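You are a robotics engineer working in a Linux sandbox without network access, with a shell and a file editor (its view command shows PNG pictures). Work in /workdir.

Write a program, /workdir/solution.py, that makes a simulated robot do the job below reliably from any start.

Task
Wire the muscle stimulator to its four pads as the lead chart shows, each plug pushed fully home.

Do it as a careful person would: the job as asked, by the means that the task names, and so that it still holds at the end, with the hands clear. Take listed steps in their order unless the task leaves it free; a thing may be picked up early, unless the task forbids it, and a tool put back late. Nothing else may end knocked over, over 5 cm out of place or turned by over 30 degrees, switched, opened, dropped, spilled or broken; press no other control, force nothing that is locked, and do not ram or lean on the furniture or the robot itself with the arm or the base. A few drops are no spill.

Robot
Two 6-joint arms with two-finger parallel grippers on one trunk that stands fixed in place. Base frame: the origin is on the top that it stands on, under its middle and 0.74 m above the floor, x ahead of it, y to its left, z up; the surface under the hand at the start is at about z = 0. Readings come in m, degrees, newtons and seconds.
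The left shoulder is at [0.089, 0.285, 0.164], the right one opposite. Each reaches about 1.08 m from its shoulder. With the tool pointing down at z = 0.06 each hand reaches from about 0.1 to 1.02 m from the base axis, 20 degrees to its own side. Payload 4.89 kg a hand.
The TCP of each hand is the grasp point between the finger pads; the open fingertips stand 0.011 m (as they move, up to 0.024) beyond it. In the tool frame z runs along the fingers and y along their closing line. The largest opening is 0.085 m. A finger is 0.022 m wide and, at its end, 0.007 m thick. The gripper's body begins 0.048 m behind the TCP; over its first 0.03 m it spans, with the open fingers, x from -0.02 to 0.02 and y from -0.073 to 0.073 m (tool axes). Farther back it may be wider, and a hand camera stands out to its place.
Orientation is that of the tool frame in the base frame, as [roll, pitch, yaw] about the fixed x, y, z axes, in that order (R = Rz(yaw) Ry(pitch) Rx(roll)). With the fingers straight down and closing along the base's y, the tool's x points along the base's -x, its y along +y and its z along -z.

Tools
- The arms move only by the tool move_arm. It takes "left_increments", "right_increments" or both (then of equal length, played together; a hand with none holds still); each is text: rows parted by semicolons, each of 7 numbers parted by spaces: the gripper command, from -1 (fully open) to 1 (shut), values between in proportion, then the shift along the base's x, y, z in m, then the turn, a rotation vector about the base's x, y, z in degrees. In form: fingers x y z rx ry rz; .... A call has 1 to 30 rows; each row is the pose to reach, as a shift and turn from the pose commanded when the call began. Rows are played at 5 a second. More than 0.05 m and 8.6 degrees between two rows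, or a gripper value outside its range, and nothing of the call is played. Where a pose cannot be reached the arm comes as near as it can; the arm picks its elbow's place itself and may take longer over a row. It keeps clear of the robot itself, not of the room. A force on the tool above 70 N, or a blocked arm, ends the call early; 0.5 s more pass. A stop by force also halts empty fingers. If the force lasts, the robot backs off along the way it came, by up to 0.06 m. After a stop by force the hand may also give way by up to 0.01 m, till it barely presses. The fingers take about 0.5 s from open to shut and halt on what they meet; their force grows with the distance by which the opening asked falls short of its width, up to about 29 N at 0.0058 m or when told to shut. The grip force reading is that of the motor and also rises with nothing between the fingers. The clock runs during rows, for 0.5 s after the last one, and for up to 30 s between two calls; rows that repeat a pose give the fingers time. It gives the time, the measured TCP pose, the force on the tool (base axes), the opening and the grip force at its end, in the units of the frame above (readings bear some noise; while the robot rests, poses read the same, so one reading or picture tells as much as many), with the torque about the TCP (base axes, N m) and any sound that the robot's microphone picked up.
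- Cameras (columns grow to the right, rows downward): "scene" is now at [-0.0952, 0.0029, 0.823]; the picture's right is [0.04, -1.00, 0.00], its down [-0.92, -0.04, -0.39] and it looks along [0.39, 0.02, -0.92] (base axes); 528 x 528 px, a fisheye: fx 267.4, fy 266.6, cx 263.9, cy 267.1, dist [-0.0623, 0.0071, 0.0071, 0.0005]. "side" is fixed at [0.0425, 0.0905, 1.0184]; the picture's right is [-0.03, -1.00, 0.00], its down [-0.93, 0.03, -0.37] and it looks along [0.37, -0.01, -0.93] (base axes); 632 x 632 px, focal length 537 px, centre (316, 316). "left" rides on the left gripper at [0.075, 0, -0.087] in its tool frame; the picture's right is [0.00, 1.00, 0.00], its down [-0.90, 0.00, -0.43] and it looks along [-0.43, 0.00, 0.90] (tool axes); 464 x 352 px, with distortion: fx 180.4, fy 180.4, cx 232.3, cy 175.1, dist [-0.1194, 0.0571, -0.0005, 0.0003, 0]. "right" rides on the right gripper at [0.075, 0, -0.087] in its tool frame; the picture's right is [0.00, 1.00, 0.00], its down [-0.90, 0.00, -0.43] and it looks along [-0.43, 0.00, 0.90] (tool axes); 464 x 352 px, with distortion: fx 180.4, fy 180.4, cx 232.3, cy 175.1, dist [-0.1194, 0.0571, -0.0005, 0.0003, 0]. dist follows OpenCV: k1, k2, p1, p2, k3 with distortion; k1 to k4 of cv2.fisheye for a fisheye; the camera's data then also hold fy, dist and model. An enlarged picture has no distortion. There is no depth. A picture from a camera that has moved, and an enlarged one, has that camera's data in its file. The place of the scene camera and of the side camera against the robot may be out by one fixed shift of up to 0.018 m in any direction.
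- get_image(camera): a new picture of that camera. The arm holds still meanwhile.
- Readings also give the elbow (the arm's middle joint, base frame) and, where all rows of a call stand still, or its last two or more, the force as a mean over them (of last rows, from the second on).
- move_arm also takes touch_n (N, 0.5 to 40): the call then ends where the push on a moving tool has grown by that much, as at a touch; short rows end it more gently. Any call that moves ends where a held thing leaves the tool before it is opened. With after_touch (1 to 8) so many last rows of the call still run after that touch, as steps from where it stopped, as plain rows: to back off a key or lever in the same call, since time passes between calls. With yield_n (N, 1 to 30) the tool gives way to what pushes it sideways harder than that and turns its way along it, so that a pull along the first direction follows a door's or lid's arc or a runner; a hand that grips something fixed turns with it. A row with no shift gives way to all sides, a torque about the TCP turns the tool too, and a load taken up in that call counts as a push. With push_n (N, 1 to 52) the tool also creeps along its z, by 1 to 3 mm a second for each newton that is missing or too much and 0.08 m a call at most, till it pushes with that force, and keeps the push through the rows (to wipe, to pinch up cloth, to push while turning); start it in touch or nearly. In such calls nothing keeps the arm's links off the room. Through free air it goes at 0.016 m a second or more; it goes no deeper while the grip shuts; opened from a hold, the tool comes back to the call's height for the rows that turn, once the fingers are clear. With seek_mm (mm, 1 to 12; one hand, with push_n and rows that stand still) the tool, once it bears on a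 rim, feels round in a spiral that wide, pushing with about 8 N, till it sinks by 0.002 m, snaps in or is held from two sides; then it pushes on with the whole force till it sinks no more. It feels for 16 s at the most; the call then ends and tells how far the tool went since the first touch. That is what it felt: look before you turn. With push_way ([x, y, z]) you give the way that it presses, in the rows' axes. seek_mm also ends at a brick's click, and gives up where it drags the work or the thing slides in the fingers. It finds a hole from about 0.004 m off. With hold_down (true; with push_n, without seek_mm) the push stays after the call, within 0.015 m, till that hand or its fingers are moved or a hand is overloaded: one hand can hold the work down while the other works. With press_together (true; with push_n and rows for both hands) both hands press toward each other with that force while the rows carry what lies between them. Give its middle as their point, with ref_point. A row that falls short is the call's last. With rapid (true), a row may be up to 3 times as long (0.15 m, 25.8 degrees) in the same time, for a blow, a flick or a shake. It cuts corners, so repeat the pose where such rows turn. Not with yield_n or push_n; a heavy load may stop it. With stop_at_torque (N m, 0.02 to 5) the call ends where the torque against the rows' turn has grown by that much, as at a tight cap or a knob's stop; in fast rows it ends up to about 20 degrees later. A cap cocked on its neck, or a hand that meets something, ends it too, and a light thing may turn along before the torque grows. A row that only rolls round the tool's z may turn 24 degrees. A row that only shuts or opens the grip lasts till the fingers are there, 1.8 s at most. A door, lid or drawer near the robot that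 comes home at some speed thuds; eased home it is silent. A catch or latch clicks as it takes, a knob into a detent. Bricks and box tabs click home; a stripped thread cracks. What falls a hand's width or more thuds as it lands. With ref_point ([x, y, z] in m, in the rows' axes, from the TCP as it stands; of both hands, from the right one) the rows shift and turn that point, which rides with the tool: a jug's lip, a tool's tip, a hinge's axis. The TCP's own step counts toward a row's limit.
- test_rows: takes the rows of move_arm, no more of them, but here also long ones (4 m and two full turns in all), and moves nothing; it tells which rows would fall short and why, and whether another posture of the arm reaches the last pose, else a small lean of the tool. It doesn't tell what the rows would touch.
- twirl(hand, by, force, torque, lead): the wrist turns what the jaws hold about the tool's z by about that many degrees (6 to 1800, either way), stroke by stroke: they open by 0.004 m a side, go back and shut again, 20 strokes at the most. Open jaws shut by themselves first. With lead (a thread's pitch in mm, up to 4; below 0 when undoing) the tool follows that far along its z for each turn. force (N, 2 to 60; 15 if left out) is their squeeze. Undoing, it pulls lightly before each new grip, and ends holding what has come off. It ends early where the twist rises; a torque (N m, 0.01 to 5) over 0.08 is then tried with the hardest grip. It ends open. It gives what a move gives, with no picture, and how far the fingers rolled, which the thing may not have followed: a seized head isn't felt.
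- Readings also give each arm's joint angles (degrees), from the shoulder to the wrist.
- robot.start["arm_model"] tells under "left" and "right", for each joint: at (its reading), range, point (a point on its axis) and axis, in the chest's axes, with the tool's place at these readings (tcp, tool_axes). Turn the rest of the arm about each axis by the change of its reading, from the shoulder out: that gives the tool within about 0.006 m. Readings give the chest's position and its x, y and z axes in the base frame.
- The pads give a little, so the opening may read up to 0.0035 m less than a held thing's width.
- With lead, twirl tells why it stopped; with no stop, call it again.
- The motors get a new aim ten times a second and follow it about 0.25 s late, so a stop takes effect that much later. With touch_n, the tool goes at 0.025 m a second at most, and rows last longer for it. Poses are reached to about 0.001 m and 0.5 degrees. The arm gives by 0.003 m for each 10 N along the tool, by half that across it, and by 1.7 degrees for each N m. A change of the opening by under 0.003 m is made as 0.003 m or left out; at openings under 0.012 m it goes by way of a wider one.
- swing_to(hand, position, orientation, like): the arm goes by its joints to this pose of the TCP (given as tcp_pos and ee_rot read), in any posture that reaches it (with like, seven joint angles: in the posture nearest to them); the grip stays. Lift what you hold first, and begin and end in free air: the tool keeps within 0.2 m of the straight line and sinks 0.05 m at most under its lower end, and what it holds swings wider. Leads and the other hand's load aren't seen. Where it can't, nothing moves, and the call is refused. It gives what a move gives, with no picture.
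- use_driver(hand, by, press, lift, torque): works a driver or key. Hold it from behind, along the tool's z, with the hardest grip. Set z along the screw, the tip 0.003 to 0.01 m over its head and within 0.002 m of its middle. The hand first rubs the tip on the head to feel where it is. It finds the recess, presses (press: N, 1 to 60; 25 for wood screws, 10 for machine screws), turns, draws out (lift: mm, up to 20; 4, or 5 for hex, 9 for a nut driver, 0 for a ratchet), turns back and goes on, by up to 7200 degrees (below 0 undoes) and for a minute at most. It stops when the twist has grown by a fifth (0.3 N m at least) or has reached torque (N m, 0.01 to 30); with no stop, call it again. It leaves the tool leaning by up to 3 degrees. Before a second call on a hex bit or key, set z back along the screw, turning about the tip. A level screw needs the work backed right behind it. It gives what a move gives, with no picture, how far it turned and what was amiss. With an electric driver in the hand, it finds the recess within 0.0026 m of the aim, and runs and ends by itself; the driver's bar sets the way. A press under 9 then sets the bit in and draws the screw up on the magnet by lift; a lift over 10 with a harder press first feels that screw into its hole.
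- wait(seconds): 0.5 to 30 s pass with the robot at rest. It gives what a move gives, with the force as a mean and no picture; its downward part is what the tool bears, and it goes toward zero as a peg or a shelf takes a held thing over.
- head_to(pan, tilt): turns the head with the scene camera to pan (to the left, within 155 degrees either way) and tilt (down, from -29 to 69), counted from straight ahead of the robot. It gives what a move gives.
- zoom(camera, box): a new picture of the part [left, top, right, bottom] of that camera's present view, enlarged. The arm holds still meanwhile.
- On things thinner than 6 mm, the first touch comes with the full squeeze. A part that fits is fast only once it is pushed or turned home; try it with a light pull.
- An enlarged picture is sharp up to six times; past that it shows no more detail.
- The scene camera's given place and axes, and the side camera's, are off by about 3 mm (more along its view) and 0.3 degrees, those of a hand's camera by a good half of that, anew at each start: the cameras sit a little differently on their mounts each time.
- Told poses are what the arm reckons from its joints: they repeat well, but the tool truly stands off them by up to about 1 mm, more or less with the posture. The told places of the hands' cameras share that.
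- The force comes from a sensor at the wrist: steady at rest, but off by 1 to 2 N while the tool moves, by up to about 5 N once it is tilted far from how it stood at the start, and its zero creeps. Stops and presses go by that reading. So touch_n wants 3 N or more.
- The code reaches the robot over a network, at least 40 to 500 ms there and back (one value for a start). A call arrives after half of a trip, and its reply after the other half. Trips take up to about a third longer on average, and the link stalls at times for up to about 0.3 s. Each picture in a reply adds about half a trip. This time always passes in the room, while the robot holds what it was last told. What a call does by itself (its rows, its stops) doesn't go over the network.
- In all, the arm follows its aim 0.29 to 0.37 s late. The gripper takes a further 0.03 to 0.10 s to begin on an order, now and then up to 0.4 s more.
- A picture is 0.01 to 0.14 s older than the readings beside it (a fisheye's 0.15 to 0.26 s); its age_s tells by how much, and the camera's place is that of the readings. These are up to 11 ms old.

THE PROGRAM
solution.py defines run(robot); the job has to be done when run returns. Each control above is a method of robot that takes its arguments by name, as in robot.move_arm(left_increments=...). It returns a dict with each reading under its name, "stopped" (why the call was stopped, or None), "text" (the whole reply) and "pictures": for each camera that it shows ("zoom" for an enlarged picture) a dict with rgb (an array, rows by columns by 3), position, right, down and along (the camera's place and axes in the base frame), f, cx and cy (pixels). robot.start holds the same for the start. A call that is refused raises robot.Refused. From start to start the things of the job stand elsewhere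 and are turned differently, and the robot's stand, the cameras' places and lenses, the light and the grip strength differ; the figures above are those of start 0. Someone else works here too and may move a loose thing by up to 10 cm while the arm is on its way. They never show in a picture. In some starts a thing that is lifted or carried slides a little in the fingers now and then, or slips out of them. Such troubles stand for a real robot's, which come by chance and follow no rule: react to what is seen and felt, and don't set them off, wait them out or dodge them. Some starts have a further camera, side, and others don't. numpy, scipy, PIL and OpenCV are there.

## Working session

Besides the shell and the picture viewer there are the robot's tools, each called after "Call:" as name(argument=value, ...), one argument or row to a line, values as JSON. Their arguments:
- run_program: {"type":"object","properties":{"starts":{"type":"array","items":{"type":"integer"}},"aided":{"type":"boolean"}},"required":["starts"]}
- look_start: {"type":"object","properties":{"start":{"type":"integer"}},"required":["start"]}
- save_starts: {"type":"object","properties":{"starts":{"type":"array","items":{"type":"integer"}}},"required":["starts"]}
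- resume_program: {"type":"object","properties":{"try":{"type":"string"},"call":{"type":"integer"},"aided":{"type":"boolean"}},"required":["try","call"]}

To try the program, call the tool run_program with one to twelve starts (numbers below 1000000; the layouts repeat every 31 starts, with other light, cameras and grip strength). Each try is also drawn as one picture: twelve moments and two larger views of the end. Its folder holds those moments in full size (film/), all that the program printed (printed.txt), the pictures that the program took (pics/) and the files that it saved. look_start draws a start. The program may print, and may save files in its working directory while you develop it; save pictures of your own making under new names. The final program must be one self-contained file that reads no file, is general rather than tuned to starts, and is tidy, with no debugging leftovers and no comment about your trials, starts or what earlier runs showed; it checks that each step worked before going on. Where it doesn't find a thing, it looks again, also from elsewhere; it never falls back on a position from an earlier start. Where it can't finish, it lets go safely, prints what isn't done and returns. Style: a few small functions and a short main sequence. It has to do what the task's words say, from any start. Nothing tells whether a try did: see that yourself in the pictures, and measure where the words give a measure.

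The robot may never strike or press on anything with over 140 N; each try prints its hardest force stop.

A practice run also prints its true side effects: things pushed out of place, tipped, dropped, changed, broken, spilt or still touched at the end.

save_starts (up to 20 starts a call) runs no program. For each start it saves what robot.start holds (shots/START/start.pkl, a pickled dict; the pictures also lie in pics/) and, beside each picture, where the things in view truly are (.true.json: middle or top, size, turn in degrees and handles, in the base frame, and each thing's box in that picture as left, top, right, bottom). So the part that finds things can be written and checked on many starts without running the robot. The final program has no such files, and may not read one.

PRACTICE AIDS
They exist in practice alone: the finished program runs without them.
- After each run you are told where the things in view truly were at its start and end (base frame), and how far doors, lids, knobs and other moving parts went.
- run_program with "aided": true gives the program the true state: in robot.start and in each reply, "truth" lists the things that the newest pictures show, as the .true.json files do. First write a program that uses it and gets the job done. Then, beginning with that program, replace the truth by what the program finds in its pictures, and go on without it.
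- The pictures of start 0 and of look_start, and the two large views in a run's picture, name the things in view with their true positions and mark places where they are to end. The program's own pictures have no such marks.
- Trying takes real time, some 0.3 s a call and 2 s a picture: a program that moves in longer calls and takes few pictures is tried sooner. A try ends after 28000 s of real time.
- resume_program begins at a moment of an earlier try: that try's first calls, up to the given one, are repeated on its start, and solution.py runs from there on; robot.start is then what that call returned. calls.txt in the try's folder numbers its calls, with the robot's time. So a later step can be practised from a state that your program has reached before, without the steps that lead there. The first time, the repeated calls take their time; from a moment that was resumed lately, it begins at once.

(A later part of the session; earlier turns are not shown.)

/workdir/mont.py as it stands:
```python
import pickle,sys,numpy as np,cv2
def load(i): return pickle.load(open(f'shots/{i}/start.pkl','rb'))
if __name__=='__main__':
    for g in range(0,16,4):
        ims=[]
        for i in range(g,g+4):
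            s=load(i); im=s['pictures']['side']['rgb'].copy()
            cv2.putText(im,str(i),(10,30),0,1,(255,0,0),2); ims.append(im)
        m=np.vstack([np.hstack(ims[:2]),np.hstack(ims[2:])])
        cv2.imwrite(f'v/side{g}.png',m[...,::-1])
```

```bash
cd /workdir; python3 -c "
from mont import *
ims=[]
for i in range(21):
    s=load(i); im=s['pictures']['scene']['rgb'][100:380,80:440].copy()
    cv2.putText(im,str(i),(10,30),0,1,(255,0,0),2); ims.append(im)
    print(i,s['left_tcp_pos'],s['right_tcp_pos'],s['pictures']['scene']['position'],s['pictures']['right']['f'],s['pictures']['right']['rgb'].shape,s['text'].split('\n')[-3:])
ims+= [ims[0]*0]*3
cv2.imwrite('v/scenes.png',np.vstack([np.hstack(ims[i:i+4]) for i in range(0,24,4)])[...,::-1])
"

```

```text
0 [0.4823, 0.3732, 0.3081] [0.553, -0.0936, 0.3317] [-0.0952  0.0029  0.823 ] 180.4 (352, 464, 3) ['chest position: [0.0, -0.0001, 0.1641]', 'chest axes: [[1.0, -0.0004, 0.0], [0.0004, 1.0, 0.0], [0.0, 0.0, 1.0]]', 'head pan, tilt: [2.6, 67.2]']
1 [0.1355, 0.6561, 0.2817] [0.384, 0.0556, 0.3084] [-0.1067  0.0537  0.832 ] 180.4 (352, 464, 3) ['chest position: [-0.0001, 0.0, 0.1639]', 'chest axes: [[1.0, 0.0, 0.0], [0.0, 1.0, 0.0], [0.0, 0.0, 1.0]]', 'head pan, tilt: [45.2, 60.0]']
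2 [0.4027, 0.47, 0.3713] [0.3831, 0.063, 0.3507] [-0.1027  0.0248  0.8214] 180.4 (352, 464, 3) ['chest position: [0.0002, 0.0001, 0.164]', 'chest axes: [[1.0, -0.0004, 0.0], [0.0004, 1.0, 0.0], [0.0, 0.0, 1.0]]', 'head pan, tilt: [23.3, 68.8]']
3 [0.634, 0.4735, 0.2736] [0.5571, -0.0657, 0.3496] [-0.0741  0.0059  0.8432] 180.4 (352, 464, 3) ['chest position: [0.0001, 0.0, 0.1641]', 'chest axes: [[1.0, -0.0004, 0.0], [0.0004, 1.0, 0.0], [0.0, 0.0, 1.0]]', 'head pan, tilt: [3.9, 52.1]']
4 [0.1628, 0.6759, 0.3208] [0.4693, 0.0719, 0.2686] [-0.124   0.0511  0.8214] 180.4 (352, 464, 3) ['chest position: [0.0002, 0.0, 0.1641]', 'chest axes: [[1.0, -0.0004, 0.0], [0.0004, 1.0, 0.0], [0.0, 0.0, 1.0]]', 'head pan, tilt: [54.9, 68.8]']
5 [0.1429, 0.6601, 0.3615] [0.4706, 0.0621, 0.2741] [-0.1037  0.0271  0.8214] 180.4 (352, 464, 3) ['chest position: [0.0001, 0.0, 0.164]', 'chest axes: [[1.0, -0.0004, 0.0], [0.0004, 1.0, 0.0], [0.0, 0.0, 1.0]]', 'head pan, tilt: [25.7, 68.8]']
6 [0.3023, 0.7751, 0.3583] [0.4675, 0.0836, 0.3227] [-0.099   0.0278  0.8246] 180.4 (352, 464, 3) ['chest position: [-0.0, 0.0001, 0.1641]', 'chest axes: [[1.0, -0.0004, 0.0], [0.0004, 1.0, 0.0], [0.0, 0.0, 1.0]]', 'head pan, tilt: [24.5, 65.8]']
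7 [0.164, 0.6776, 0.3764] [0.4746, 0.0235, 0.3088] [-0.0686  0.0303  0.8581] 180.4 (352, 464, 3) ['chest position: [-0.0001, -0.0, 0.164]', 'chest axes: [[1.0, -0.0004, 0.0], [0.0004, 1.0, 0.0], [0.0, 0.0, 1.0]]', 'head pan, tilt: [18.3, 42.7]']
8 [0.1571, 0.6706, 0.3608] [0.388, 0.0293, 0.3253] [-0.0679  0.0234  0.8559] 180.4 (352, 464, 3) ['chest position: [0.0, -0.0001, 0.164]', 'chest axes: [[1.0, 0.0, 0.0], [0.0, 1.0, 0.0], [0.0, 0.0, 1.0]]', 'head pan, tilt: [14.3, 44.0]']
9 [0.6224, 0.4707, 0.3093] [0.4745, -0.016, 0.3454] [-0.0966  0.0097  0.8226] 180.4 (352, 464, 3) ['chest position: [0.0001, -0.0, 0.1639]', 'chest axes: [[1.0, -0.0004, 0.0], [0.0004, 1.0, 0.0], [0.0, 0.0, 1.0]]', 'head pan, tilt: [8.7, 67.6]']
10 [0.5569, 0.3598, 0.3559] [0.3876, -0.0226, 0.3713] [-0.069  -0.0019  0.8497] 180.4 (352, 464, 3) ['chest position: [-0.0001, -0.0, 0.1642]', 'chest axes: [[1.0, -0.0004, 0.0], [0.0004, 1.0, 0.0], [0.0, 0.0, 1.0]]', 'head pan, tilt: [-1.2, 47.8]']
11 [0.3481, 0.5397, 0.3367] [0.4749, 0.0161, 0.2762] [-0.0889  0.0153  0.8293] 180.4 (352, 464, 3) ['chest position: [0.0001, 0.0001, 0.1639]', 'chest axes: [[1.0, -0.0004, 0.0], [0.0004, 1.0, 0.0], [0.0, 0.0, 1.0]]', 'head pan, tilt: [12.1, 62.1]']
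12 [0.309, 0.7795, 0.3671] [0.4657, 0.091, 0.2765] [-0.1025  0.044   0.829 ] 180.4 (352, 464, 3) ['chest position: [-0.0, -0.0, 0.1642]', 'chest axes: [[1.0, -0.0004, 0.0], [0.0004, 1.0, 0.0], [0.0, 0.0, 1.0]]', 'head pan, tilt: [37.4, 62.3]']
13 [0.4877, 0.629, 0.2886] [0.4662, 0.0901, 0.3031] [-0.1133  0.058   0.8307] 180.4 (352, 464, 3) ['chest position: [0.0002, 0.0001, 0.1641]', 'chest axes: [[1.0, -0.0004, 0.0], [0.0004, 1.0, 0.0], [0.0, 0.0, 1.0]]', 'head pan, tilt: [51.2, 60.9]']
14 [0.5352, 0.6043, 0.354] [0.3825, 0.0665, 0.3647] [-0.0735  0.0124  0.8447] 180.4 (352, 464, 3) ['chest position: [-0.0001, -0.0, 0.1639]', 'chest axes: [[1.0, -0.0004, 0.0], [0.0004, 1.0, 0.0], [0.0, 0.0, 1.0]]', 'head pan, tilt: [8.1, 51.0]']
15 [0.3682, 0.4846, 0.3216] [0.3869, 0.0371, 0.3446] [-0.0915  0.0425  0.8369] 180.4 (352, 464, 3) ['chest position: [0.0001, -0.0002, 0.164]', 'chest axes: [[1.0, -0.0004, 0.0], [0.0004, 1.0, 0.0], [0.0, 0.0, 1.0]]', 'head pan, tilt: [31.8, 56.4]']
16 [0.1621, 0.6751, 0.3022] [0.5607, 0.0142, 0.313] [-0.1145  0.0542  0.8276] 180.4 (352, 464, 3) ['chest position: [0.0, 0.0001, 0.1639]', 'chest axes: [[1.0, -0.0004, 0.0], [0.0004, 1.0, 0.0], [0.0, 0.0, 1.0]]', 'head pan, tilt: [50.0, 63.4]']
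17 [0.2046, 0.7897, 0.3273] [0.472, 0.0506, 0.2822] [-0.0836  0.0524  0.852 ] 180.4 (352, 464, 3) ['chest position: [0.0001, 0.0, 0.1639]', 'chest axes: [[1.0, 0.0, 0.0], [0.0, 1.0, 0.0], [0.0, 0.0, 1.0]]', 'head pan, tilt: [34.4, 46.4]']
18 [0.3096, 0.7729, 0.3608] [0.3876, 0.0202, 0.3539] [-0.074   0.027   0.8485] 180.4 (352, 464, 3) ['chest position: [-0.0, -0.0001, 0.164]', 'chest axes: [[1.0, -0.0004, 0.0], [0.0004, 1.0, 0.0], [0.0, 0.0, 1.0]]', 'head pan, tilt: [17.4, 48.6]']
19 [0.156, 0.6696, 0.3207] [0.3858, 0.0466, 0.3145] [-0.1042  0.0557  0.835 ] 180.4 (352, 464, 3) ['chest position: [0.0002, -0.0002, 0.1639]', 'chest axes: [[1.0, -0.0004, 0.0], [0.0004, 1.0, 0.0], [0.0, 0.0, 1.0]]', 'head pan, tilt: [45.0, 57.7]']
20 [0.3047, 0.7763, 0.3573] [0.4654, 0.0932, 0.2776] [-0.0729  0.0203  0.8476] 180.4 (352, 464, 3) ['chest position: [-0.0001, -0.0002, 0.1639]', 'chest axes: [[1.0, -0.0004, 0.0], [0.0004, 1.0, 0.0], [0.0, 0.0, 1.0]]', 'head pan, tilt: [13.1, 49.2]']
```

View /workdir/v/scenes.png

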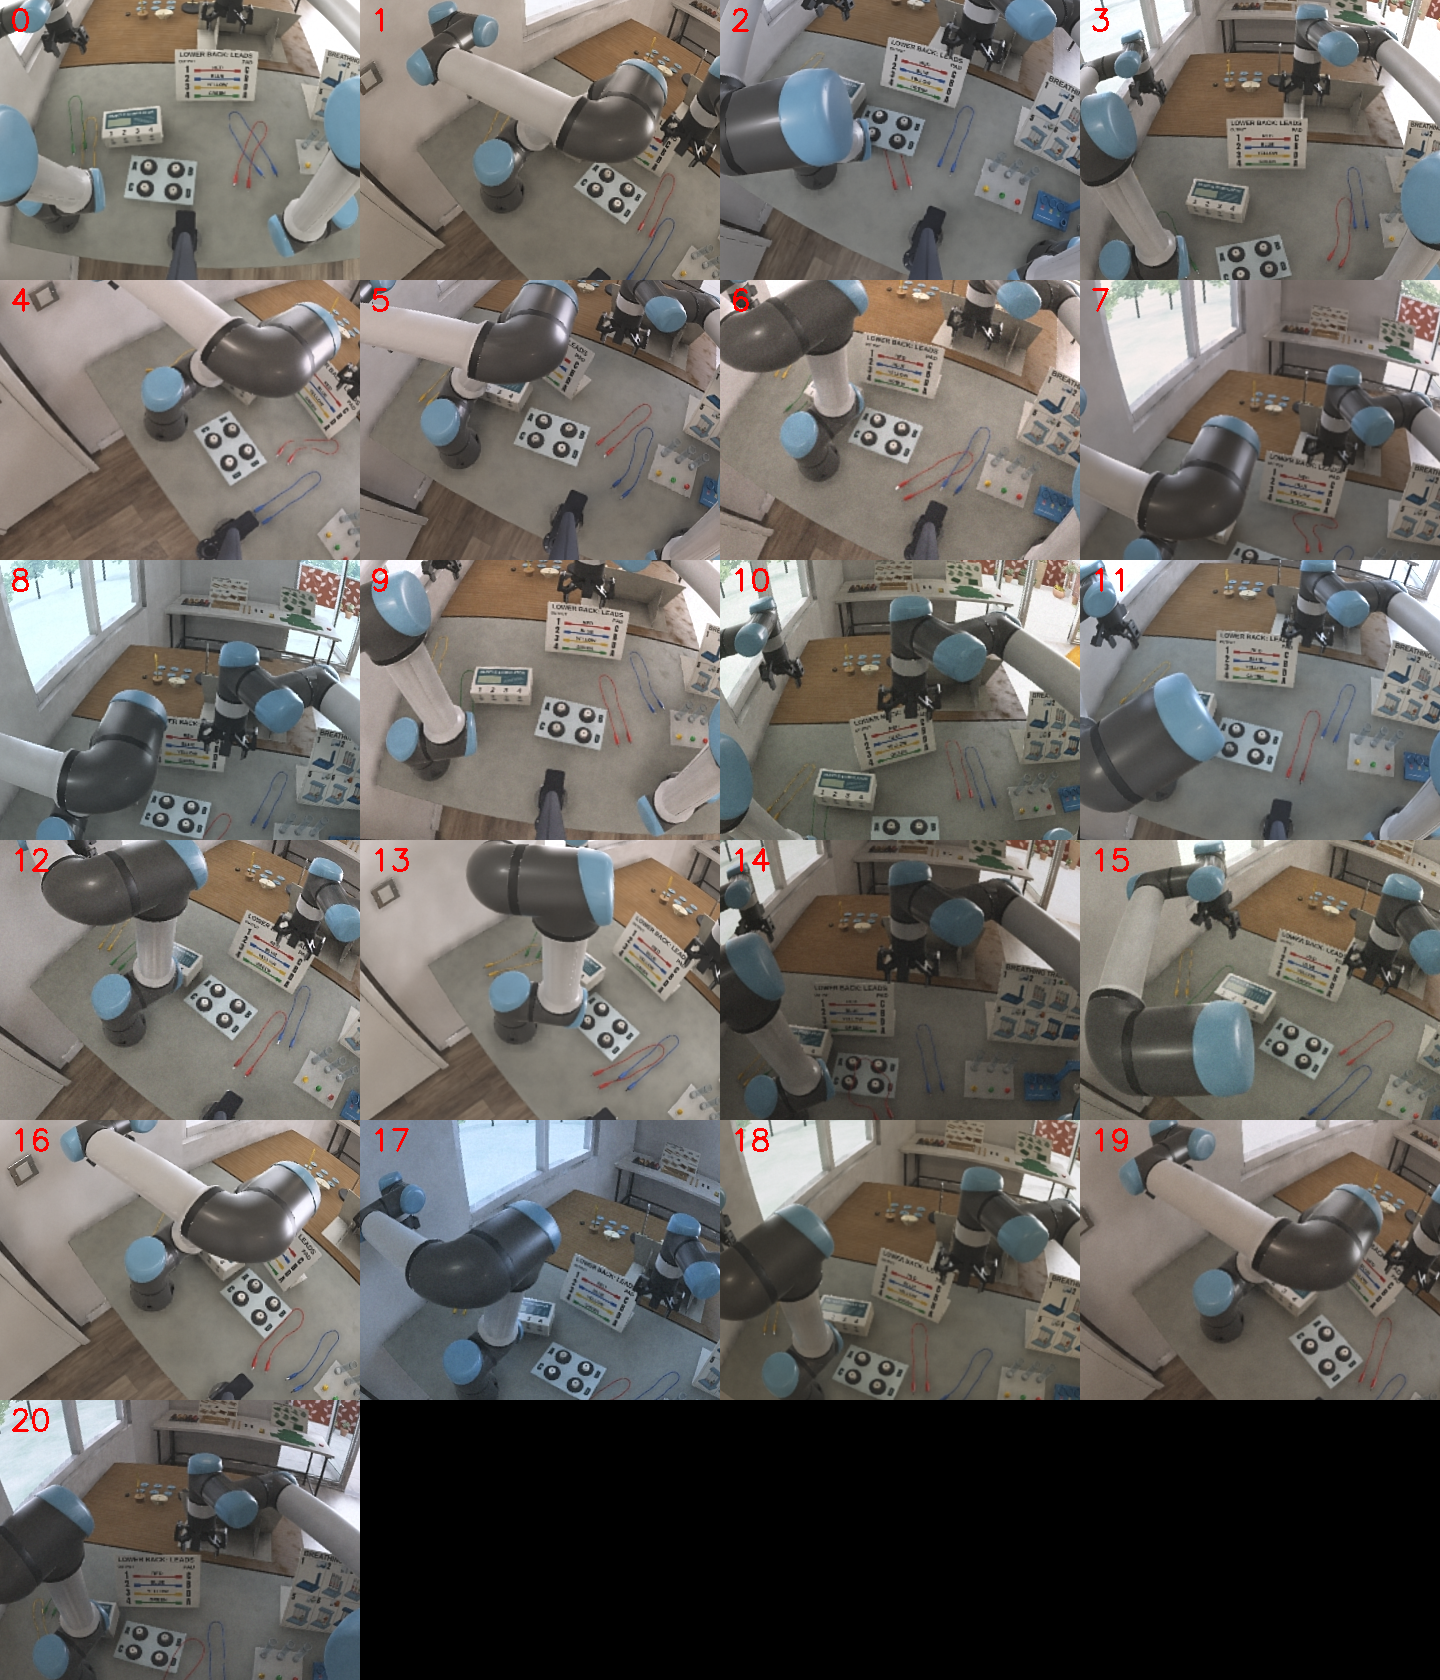

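```bash
cd /workdir; cat > devlib.py <<'E'
import numpy as np, cv2, pickle, time
from scipy.spatial.transform import Rotation as Rot
np.set_printoptions(precision=4, suppress=True, linewidth=200)
DOWN = np.diag([-1., 1., -1.])
def Rz(d): return Rot.from_euler('z', d, degrees=True).as_matrix()
def Ry(d): return Rot.from_euler('y', d, degrees=True).as_matrix()
def Rx(d): return Rot.from_euler('x', d, degrees=True).as_matrix()
class Dev:
    def __init__(s, robot):
        s.r = robot; s.last = robot.start; s.g = {'left': -1, 'right': -1}; s.n = 0
        for h in s.g:
            s.g[h] = float(np.clip(1 - 2*s.last[h+'_width']/0.085, -1, 1))
            if s.last[h+'_finger_force'] > 8: s.g[h] = 1
    def pose(s, h):
        return np.array(s.last[h+'_tcp_pos']), Rot.from_euler('xyz', s.last[h+'_ee_rot'], degrees=True).as_matrix()
    def rows(s, h, p, R, step=0.045, ang=8):
        p0, R0 = s.pose(h)
        d = np.array(p)-p0; w = Rot.from_matrix(R@R0.T).as_rotvec(degrees=True)
        n = int(max(1, np.ceil(np.linalg.norm(d)/step), np.ceil(np.linalg.norm(w)/ang)))
        return [[s.g[h], *(d*k/n), *(w*k/n)] for k in range(1, n+1)]
    def txt(s, rows): return '; '.join(' '.join(f'{v:.5f}' for v in r) for r in rows)
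    def move(s, h, p=None, R=None, step=0.045, ang=8, show=False, **kw):
        p0, R0 = s.pose(h)
        if p is None: p = p0
        if R is None: R = R0
        while True:
            rows = s.rows(h, p, R, step, ang)
            s.last = s.r.move_arm(**{h+'_increments': s.txt(rows[:30])}, **kw)
            if len(rows) <= 30 or s.last['stopped']: break
        s.rep(h, show)
        return s.last
    def rep(s, h, show=False):
        l = s.last
        print(h, l['t'], l[h+'_tcp_pos'], l[h+'_ee_rot'], 'F', l[h+'_wrist_force'], 'T', l[h+'_wrist_torque'], 'w', l[h+'_width'], l[h+'_finger_force'], 'q', l[h+'_joint angles'], l['stopped'])
        if show: print(l['text'])
    def raw(s, h, rows, show=False, **kw):
        s.last = s.r.move_arm(**{h+'_increments': s.txt(rows)}, **kw); s.rep(h, show); return s.last
    def grip(s, h, w, show=False):
        s.g[h] = float(np.clip(1 - 2*w/0.085, -1, 1))
        return s.raw(h, [[s.g[h], 0, 0, 0, 0, 0, 0]], show)
    def swing(s, h, p, R, like=None, show=False):
        kw = {} if like is None else {'like': list(map(float, like))}
        s.last = s.r.swing_to(hand=h, position=list(map(float, p)), orientation=list(map(float, Rot.from_matrix(R).as_euler('xyz', degrees=True))), **kw)
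        s.rep(h, show); return s.last
    def zoom(s, cam, box, name=None):
        r = s.r.zoom(camera=cam, box=[int(round(b)) for b in box]); pic = r['pictures']['zoom']
        s.save(pic, name, r); return pic
    def image(s, cam, name=None):
        r = s.r.get_image(camera=cam); pic = r['pictures'][cam]; s.save(pic, name, r); return pic
    def save(s, pic, name, r):
        if name:
            cv2.imwrite(name+'.png', pic['rgb'][..., ::-1])
            pickle.dump({'pic': pic, 'read': {k: v for k, v in s.last.items() if k != 'pictures'}, 'truth': r.get('truth')}, open(name+'.pkl', 'wb'))
def project(pic, P):
    P = np.atleast_2d(P) - pic['position']
    x, y, z = P@pic['right'], P@pic['down'], P@pic['along']
    a, b = x/z, y/z
    if pic.get('model') == 'radial':
        k1, k2, p1, p2, k3 = pic['dist']; r2 = a*a+b*b; k = 1+k1*r2+k2*r2*r2+k3*r2**3
        a, b = a*k+2*p1*a*b+p2*(r2+2*a*a), b*k+p1*(r2+2*b*b)+2*p2*a*b
    elif pic.get('model') == 'fisheye':
        r = np.hypot(x, y); th = np.arctan2(r, z); k = pic['dist']
        td = th*(1+k[0]*th**2+k[1]*th**4+k[2]*th**6+k[3]*th**8); a, b = x/r*td, y/r*td
    return np.stack([pic['cx']+pic['f']*a, pic['cy']+pic.get('fy', pic['f'])*b], -1)
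E
cat > t1.py <<'E'
def run(robot):
    d = Dev(robot)
    print(robot.start['truth'])
    r = d.move('right', [0.30, 0.0, 0.25], DOWN, show=True)
    print(r.keys(), r['pictures'].keys())
    # look at the front of the stimulator with the camera on the robot's side
    r = d.move('right', [0.27, 0.19, 0.13], Ry(-20)@DOWN)
    pic = d.image('right', 'a1')
    u, v = project(pic, [0.315, 0.187, 0.037])[0]
    z = d.zoom('right', [u-100, v-60, u+100, v+60], 'a2'); print({k: (v.shape if k == 'rgb' else v) for k, v in z.items()})
    z = d.zoom('right', [u-35, v-35, u+35, v+35], 'a3'); print({k: (v.shape if k == 'rgb' else v) for k, v in z.items()})
    r = d.move('right', [0.22, 0.05, 0.10], DOWN)
    pic = d.image('right', 'a4')
    u, v = project(pic, [0.2, 0.05, 0.02])[0]
    z = d.zoom('right', [u-80, v-80, u+80, v+80], 'a5'); print({k: (v.shape if k == 'rgb' else v) for k, v in z.items()})
    r = d.move('right', [0.24, -0.18, 0.10], DOWN)
    pic = d.image('right', 'a6')
    u, v = project(pic, [0.2, -0.18, 0.006])[0]
    z = d.zoom('right', [u-45, v-45, u+45, v+45], 'a7'); print({k: (v.shape if k == 'rgb' else v) for k, v in z.items()})
    d.grip('right', 0, True)
    pic = d.image('right', 'a8')
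    r = d.move('right', [0.3, -0.08, 0.06], DOWN)
    r = d.move('right', [0.3, -0.08, 0.0], DOWN, touch_n=4, show=True)
    pic = d.image('side')
    u, v = project(pic, [0.3, -0.08, 0.06])[0]
    z = d.zoom('side', [u-60, v-60, u+60, v+60], 'a9')
    r = d.move('right', [0.3, -0.08, 0.1], DOWN)
    print(robot.test_rows(right_increments='1 0.1 0.9 0 0 0 0; 1 0 0.3 0 0 0 0')['text'])
    print(robot.test_rows(left_increments='1 -0.23 0 -0.25 0 0 0'))
E
cat devlib.py t1.py > solution.py
```

```text
(no output)
```

Call:
run_program(
  starts=[0],
  aided=true,
)

```text
start 0: the program ran to its end; ended at 22 s after 20 calls; force stops 0; side effects: none; picture: runs/003_start0/film.png
truly, at the start (base frame, m): red lead middle [0.336, -0.224, 0.004]; red plug middle [0.204, -0.156, 0.006], turned -102.0 degrees; red plug middle [0.191, -0.2, 0.006], turned -96.0 degrees; blue lead middle [0.369, -0.201, 0.003]; blue plug middle [0.235, -0.242, 0.006], turned -51.0 degrees; blue plug middle [0.243, -0.296, 0.006], turned -70.0 degrees; yellow lead middle [0.317, 0.358, 0.002]; yellow plug middle [0.168, 0.355, 0.006], turned -79.0 degrees; yellow plug middle [0.177, 0.309, 0.006], turned -79.0 degrees; green lead middle [0.437, 0.442, 0.003]; green plug middle [0.29, 0.415, 0.006], turned -70.0 degrees; green plug middle [0.307, 0.37, 0.006], turned -73.0 degrees; lead chart middle [0.585, -0.091, 0.089], turned -85.0 degrees; muscle stimulator middle [0.37, 0.195, 0.037], turned -82.0 degrees; leaflet middle [0.881, -0.23, 0.133], turned 90.0 degrees
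truly, at the end (base frame, m): red lead middle [0.336, -0.224, 0.004]; red plug middle [0.204, -0.156, 0.006], turned -102.0 degrees; red plug middle [0.191, -0.2, 0.006], turned -96.0 degrees; blue lead middle [0.369, -0.201, 0.003]; blue plug middle [0.235, -0.242, 0.006], turned -51.0 degrees; blue plug middle [0.243, -0.296, 0.006], turned -70.0 degrees; yellow lead middle [0.317, 0.358, 0.002]; yellow plug middle [0.168, 0.355, 0.006], turned -79.0 degrees; yellow plug middle [0.177, 0.309, 0.006], turned -79.0 degrees; green lead middle [0.437, 0.442, 0.003]; green plug middle [0.29, 0.415, 0.006], turned -70.0 degrees; green plug middle [0.307, 0.37, 0.006], turned -73.0 degrees; pad board middle [0.195, 0.085, 0.014], turned -93.0 degrees; lead chart middle [0.585, -0.091, 0.089], turned -85.0 degrees; muscle stimulator middle [0.37, 0.195, 0.037], turned -82.0 degrees; clear tube middle [0.345, -0.425, 0.064], turned 180.0 degrees
d by [0.0, 15.0, 0.0] degrees about the base axes)", 'truth': [{'name': 'red lead', 'centre': [0.336, -0.224, 0.004], 'corners': [[0.428, -0.28, 0.002], [0.437, -0.253, 0.004], [0.227, -0.161, 0.006], [0.215, -0.203, 0.006]], 'top_z': 0.006}, {'name': 'red plug', 'centre': [0.204, -0.156, 0.006], 'size': [0.012, 0.012, 0.052], 'yaw': -102.0, 'tilt': 90, 'foot_top_z': [-0.001, 0.013]}, {'name': 'red plug', 'centre': [0.191, -0.2, 0.006], 'size': [0.012, 0.012, 0.052], 'yaw': -96.0, 'tilt': 90, 'foot_top_z': [-0.001, 0.013]}, {'name': 'blue lead', 'centre': [0.369, -0.201, 0.003], 'corners': [[0.266, -0.288, 0.006], [0.474, -0.174, 0.002], [0.459, -0.145, 0.002], [0.254, -0.227, 0.006]], 'top_z': 0.006}, {'name': 'blue plug', 'centre': [0.235, -0.242, 0.006], 'size': [0.012, 0.012, 0.052], 'yaw': -51.0, 'tilt': 90, 'foot_top_z': [0.0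, 0.012]}, {'name': 'blue plug', 'centre': [0.243, -0.296, 0.006], 'size': [0.012, 0.012, 0.052], 'yaw': -70.0, 'tilt': 90, 'foot_top_z': [0.0, 0.012]}, {'name': 'yellow lead', 'centre': [0.317, 0.358, 0.002], 'corners': [[0.2, 0.314, 0.006], [0.426, 0.358, 0.002], [0.421, 0.391, 0.002], [0.191, 0.359, 0.006]], 'top_z': 0.006}, {'name': 'yellow plug', 'centre': [0.168, 0.355, 0.006], 'size': [0.012, 0.012, 0.052], 'yaw': -79.0, 'tilt': 90, 'foot_top_z': [0.0, 0.012]}, {'name': 'yellow plug', 'centre': [0.177, 0.309, 0.006], 'size': [0.012, 0.012, 0.052], 'yaw': -79.0, 'tilt': 90, 'foot_top_z': [0.0, 0.012]}, {'name': 'green lead', 'centre': [0.437, 0.442, 0.003], 'corners': [[0.33, 0.377, 0.007], [0.54, 0.462, 0.002], [0.527, 0.496, 0.002], [0.313, 0.423, 0.006]], 'top_z': 0.007}, {'name': 'green plug', 'centre': [0.29, 0.415, 0.006], 'size': [0.012, 0.012, 0.052], 'yaw': -70.0, 'tilt': 90, 'foot_top_z': [0.0, 0.012]}, {'name': 'green plug', 'centre': [0.307, 0.37, 0.006], 'size': [0.012, 0.012, 0.052], 'yaw': -73.0, 'tilt': 89, 'foot_top_z': [0.0, 0.013]}, {'name': 'pad board', 'centre': [0.195, 0.085, 0.014], 'size': [0.22, 0.15, 0.028], 'yaw': -93.0, 'tilt': 0, 'foot_top_z': [0.0, 0.028]}, {'name': 'lead chart', 'centre': [0.585, -0.091, 0.089], 'size': [0.3, 0.128, 0.179], 'yaw': -85.0, 'tilt': 0, 'foot_top_z': [0.0, 0.179]}, {'name': 'muscle stimulator', 'centre': [0.37, 0.195, 0.037], 'size': [0.2, 0.11, 0.074], 'yaw': -82.0, 'tilt': 0, 'foot_top_z': [0.0, 0.074]}, {'name': 'clear tube', 'centre': [0.345, -0.425, 0.064], 'size': [0.028, 0.028, 0.115], 'yaw': 180.0, 'tilt': 0, 'foot_top_z': [0.006, 0.121]}], 'pictures': {}}
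```

```bash
cd /workdir; ls runs/003_start0 runs/003_start0/*/; cut -c1-600 runs/003_start0/printed.txt; cat runs/003_start0/calls.txt | cut -c1-200
```

```text
runs/003_start0:
a1.pkl
a1.png
a2.pkl
a2.png
a3.pkl
a3.png
a4.pkl
a4.png
a5.pkl
a5.png
a6.pkl
a6.png
a7.pkl
a7.png
a8.pkl
a8.png
a9.pkl
a9.png
calls.txt
film
film.png
pics
printed.txt
solution.py

runs/003_start0/film/:
00_0s.png
01_0s.png
02_5s.png
03_5s.png
04_5s.png
05_11s.png
06_11s.png
07_18s.png
08_18s.png
09_18s.png
10_22s.png
11_22s.png

runs/003_start0/pics/:
000_left.json
000_left.png
000_right.json
000_right.png
000_scene.json
000_scene.png
000_side.json
000_side.png
003_right.json
003_right.png
004_zoom.json
004_zoom.png
006_zoom.json
006_zoom.png
008_right.json
008_right.png
009_zoom.json
009_zoom.png
012_right.json
012_right.png
013_zoom.json
013_zoom.png
015_right.json
015_right.png
019_side.json
019_side.png
020_zoom.json
020_zoom.png
[{'name': 'red lead', 'centre': [0.336, -0.224, 0.004], 'corners': [[0.428, -0.28, 0.002], [0.437, -0.253, 0.004], [0.227, -0.161, 0.006], [0.215, -0.203, 0.006]], 'top_z': 0.006}, {'name': 'red plug', 'centre': [0.204, -0.156, 0.006], 'size': [0.012, 0.012, 0.052], 'yaw': -102.0, 'tilt': 90, 'foot_top_z': [-0.001, 0.013]}, {'name': 'red plug', 'centre': [0.191, -0.2, 0.006], 'size': [0.012, 0.012, 0.052], 'yaw': -96.0, 'tilt': 90, 'foot_top_z': [-0.001, 0.013]}, {'name': 'blue lead', 'centre': [0.369, -0.201, 0.003], 'corners': [[0.266, -0.288, 0.006], [0.474, -0.174, 0.002], [0.459, -0.145, 
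right 2.2 [0.2999, 0.0005, 0.2502] [-179.9, 0.2, -180.0] F [0.2, 0.3, 0.1] T [-0.03, 0.02, 0.03] w 0.0851 0.0 q [44.3, -2.0, 0.0, 106.2, 104.3, 90.2, 44.4] None
t: 2.2
left_tcp_pos: [0.4823, 0.3732, 0.3081]
left_ee_rot: [-179.9, 0.0, -179.9]
left_wrist_force: [0.1, 0.0, 0.0]
left_wrist_torque: [0.01, 0.01, 0.0]
left_width: 0.0851
left_finger_force: 0.0
left_joint angles: [-12.1, -11.9, 0.0, 106.3, 94.3, 89.9, -12.0]
left_elbow: [-0.024, 0.395, 0.58]
right_tcp_pos: [0.2999, 0.0005, 0.2502]
right_ee_rot: [-179.9, 0.2, -180.0]
right_wrist_force: [0.2, 0.3, 0.1]
right_wrist_torque: [-0.03, 0.02, 0.03]
right_width: 0.0851
right_finger_force: 0.0
right_joint angles: [44.3, -2.0, 0.0, 106.2, 104.3, 90.2, 44.4]
right_elbow: [0.0438, -0.4251, 0.589]
right joints allow a turn about the tool's z of: [130.0, -220.0]
chest position: [0.0, -0.0001, 0.1641]
chest axes: [[1.0, 0.0, 0.0], [0.0, 1.0, 0.0], [0.0, 0.0, 1.0]]
head pan, tilt: [2.6, 67.2]
dict_keys(['stopped', 'text', 't', 'left_tcp_pos', 'left_ee_rot', 'left_wrist_force', 'left_wrist_torque', 'left_width', 'left_finger_force', 'left_joint angles', 'left_elbow', 'right_tcp_pos', 'right_ee_rot', 'right_wrist_force', 'right_wrist_torque', 'right_width', 'right_finger_force', 'right_joint angles', 'right_elbow', "right joints allow a turn about the tool's z of", 'chest position', 'chest axes', 'head pan, tilt', 'truth', 'pictures']) dict_keys([])
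right 4.4 [0.27, 0.1897, 0.1297] [179.9, 19.8, 179.9] F [0.3, -0.6, 0.0] T [0.07, 0.03, 0.06] w 0.0851 0.1 q [65.7, 24.6, 0.0, 97.4, 130.5, 108.0, 64.4] None
{'position': array([0.1705, 0.1891, 0.187 ]), 'right': array([0.0005, 1.    , 0.0033]), 'down': array([ 0.703 , -0.0027,  0.7112]), 'along': array([ 0.7112,  0.002 , -0.703 ]), 'f': 400.3, 'cx': 237.7, 'cy': 186.7, 'age_s': 0.051, 'rgb': (354, 464, 3)}
{'position': array([0.1705, 0.1891, 0.187 ]), 'right': array([0.0005, 1.    , 0.0032]), 'down': array([ 0.7029, -0.0026,  0.7112]), 'along': array([ 0.7112,  0.0019, -0.7029]), 'f': 904.5, 'cx': 243.7, 'cy': 198.2, 'age_s': 0.048, 'rgb': (354, 464, 3)}
right 7.8 [0.2202, 0.0499, 0.0999] [179.8, 0.0, -179.9] F [-0.1, 0.6, -0.1] T [-0.1, 0.01, 0.02] w 0.0851 0.1 q [55.5, 9.3, 0.0, 118.8, 128.2, 89.9, 55.4] None
{'position': array([0.1454, 0.0501, 0.1881]), 'right': array([-0.0009,  1.    , -0.0007]), 'down': array([0.9033, 0.0011, 0.429 ]), 'along': array([ 0.429 , -0.0003, -0.9033]), 'f': 381.9, 'cx': 232.6, 'cy': 229.6, 'age_s': 0.028, 'rgb': (354, 464, 3)}
right 11.0 [0.2392, -0.1794, 0.1002] [179.7, -0.1, -179.9] F [-0.2, 0.4, -0.1] T [-0.08, -0.03, 0.02] w 0.0851 0.1 q [26.5, -22.1, 0.0, 145.5, 123.5, 89.6, 26.3] None
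{'position': array([ 0.1652, -0.1792,  0.188 ]), 'right': array([-0.001 ,  1.    , -0.0006]), 'down': array([0.9034, 0.0011, 0.4287]), 'along': array([ 0.4287, -0.0001, -0.9034]), 'f': 686.6, 'cx': 233.3, 'cy': 358.6, 'age_s': 0.041, 'rgb': (354, 464, 3)}
right 13.6 [0.2393, -0.1792, 0.1002] [-180.0, -0.1, -179.9] F [0.0, 0.4, -0.2] T [-0.06, 0.01, 0.01] w 0.0 21.2 q [26.7, -21.8, 0.0, 145.3, 123.4, 89.9, 26.6] None
t: 13.6
left_tcp_pos: [0.4823, 0.3732, 0.3081]
left_ee_rot: [180.0, 0.0, -179.9]
left_wrist_force: [0.0, 0.2, 0.0]
left_mean force: [-0.05, 0.0, 0.0]
left_wrist_torque: [-0.02, 0.0, 0.0]
left_width: 0.0851
left_finger_force: 0.0
left_joint angles: [-12.1, -11.9, 0.0, 106.3, 94.4, 89.9, -12.1]
left_elbow: [-0.024, 0.395, 0.58]
right_tcp_pos: [0.2393, -0.1792, 0.1002]
right_ee_rot: [-180.0, -0.1, -179.9]
right_wrist_force: [0.0, 0.4, -0.2]
right_mean force: [0.04, 0.38, -0.09]
right_wrist_torque: [-0.06, 0.01, 0.01]
right_width: 0.0
right_finger_force: 21.2
right_joint angles: [26.7, -21.8, 0.0, 145.3, 123.4, 89.9, 26.6]
right_elbow: [-0.084, -0.485, 0.5592]
right joints allow a turn about the tool's z of: [140.0, -200.0]
chest position: [0.0, -0.0001, 0.1641]
chest axes: [[1.0, 0.0, 0.0], [0.0, 1.0, 0.0], [0.0, 0.0, 1.0]]
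head pan, tilt: [2.6, 67.2]
right 15.7 [0.3009, -0.0805, 0.0599] [-179.6, 0.0, -179.9] F [0.1, 0.3, 0.4] T [-0.04, 0.01, 0.02] w 0.0 21.7 q [36.1, 3.7, 0.0, 133.2, 136.6, 90.3, 36.0] None
right 18.5 [0.2999, -0.0806, 0.0239] [-179.9, 0.1, -179.9] F [0.5, 0.3, 1.1] T [-0.06, 0.04, 0.03] w 0.0 22.0 q [36.0, 8.8, 0.0, 135.5, 144.3, 90.1, 36.0] stopped in row 2 (right hand): the force on the tool changed by as much as was asked; the commanded pose now lies on the row's line, as far along as the tool got
t: 18.5
left_tcp_pos: [0.4823, 0.3732, 0.3082]
left_ee_rot: [-179.9, 0.0, -179.9]
left_wrist_force: [0.2, 0.5, 0.2]
left_wrist_torque: [-0.08, 0.03, 0.0]
left_width: 0.0851
left_finger_force: 0.1
left_joint angles: [-12.1, -11.9, 0.0, 106.3, 94.3, 89.9, -12.1]
left_elbow: [-0.0241, 0.3948, 0.5798]
right_tcp_pos: [0.2999, -0.0806, 0.0239]
right_ee_rot: [-179.9, 0.1, -179.9]
right_wrist_force: [0.5, 0.3, 1.1]
right_wrist_torque: [-0.06, 0.04, 0.03]
right_width: 0.0
right_finger_force: 22.0
right_joint angles: [36.0, 8.8, 0.0, 135.5, 144.3, 90.1, 36.0]
right_elbow: [0.108, -0.3761, 0.5838]
right joints allow a turn about the tool's z of: [130.0, -210.0]
chest position: [0.0, -0.0001, 0.1641]
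chest axes: [[1.0, 0.0, 0.0], [0.0, 1.0, 0.0], [0.0, 0.0, 1.0]]
head pan, tilt: [2.6, 67.2]
stopped in row 2 (right hand): the force on the tool changed by as much as was asked; the commanded pose now lies on the row's line, as far along as the tool got
right 20.9 [0.3003, -0.0801, 0.1003] [179.8, -0.1, 179.6] F [0.4, 0.2, -0.3] T [-0.04, 0.06, 0.0] w 0.0 21.1 q [35.9, -1.5, 0.0, 130.5, 129.1, 89.8, 36.3] None
right hand would fall short: row 1, 2 (row 1: the arm would meet the other arm; short by 0.423 m and 0.0 degrees; another posture of the arm reaches the last pose)
{'stopped': None, 'text': "left hand would fall short: row 1 (row 1: the arm would meet the robot's body; short by 0.03 m and 0.0 degrees; no clear posture reaches the last pose from here; it does with the tool turned by [0.0, 15.0, 0.0] degrees about the base axes)", 'left hand would fall short': "row 1 (row 1: the arm would meet the robot's body; short by 0.03 m and 0.0 degrees; no clear posture reaches the last pose from here; it does with the tool turned by [0.0, 15.0, 0.0] degrees about the base axes)", 'truth': [{'name': 'red lead', 'centre': [0.336, -0.224, 0.004], 'corners': [[0.428, -
1 2.2 s move_arm
2 4.4 s move_arm
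3 4.8 s get_image
4 5.3 s zoom
5 5.8 s zoom
6 7.8 s move_arm
7 8.1 s get_image
8 8.6 s zoom
9 11.0 s move_arm
10 11.3 s get_image
11 11.8 s zoom
12 13.6 s move_arm
13 14.0 s get_image
14 15.7 s move_arm
15 18.5 s move_arm
16 18.8 s get_image
17 19.3 s zoom
18 20.9 s move_arm
19 21.2 s test_rows
20 21.6 s test_rows
```

```bash
cd /workdir; cat > mm.py <<'E'
import sys,cv2,numpy as np
# mm.py out cols scale files...
out,cols,sc=sys.argv[1],int(sys.argv[2]),float(sys.argv[3])
ims=[]
for f in sys.argv[4:]:
    im=cv2.imread(f)
    if im is None: continue
    im=cv2.resize(im,None,fx=sc,fy=sc,interpolation=cv2.INTER_AREA if sc<1 else cv2.INTER_CUBIC)
    cv2.putText(im,f.split('/')[-1][:-4],(4,14),0,0.45,(255,0,255),1); ims.append(im)
H=max(i.shape[0] for i in ims);W=max(i.shape[1] for i in ims)
ims=[cv2.copyMakeBorder(i,0,H-i.shape[0],0,W-i.shape[1],0) for i in ims]
while len(ims)%cols: ims.append(ims[0]*0)
cv2.imwrite(out,np.vstack([np.hstack(ims[i:i+cols]) for i in range(0,len(ims),cols)]))
E
python3 mm.py v/m.png 3 1 runs/003_start0/a?.png
```

```text
(no output)
```

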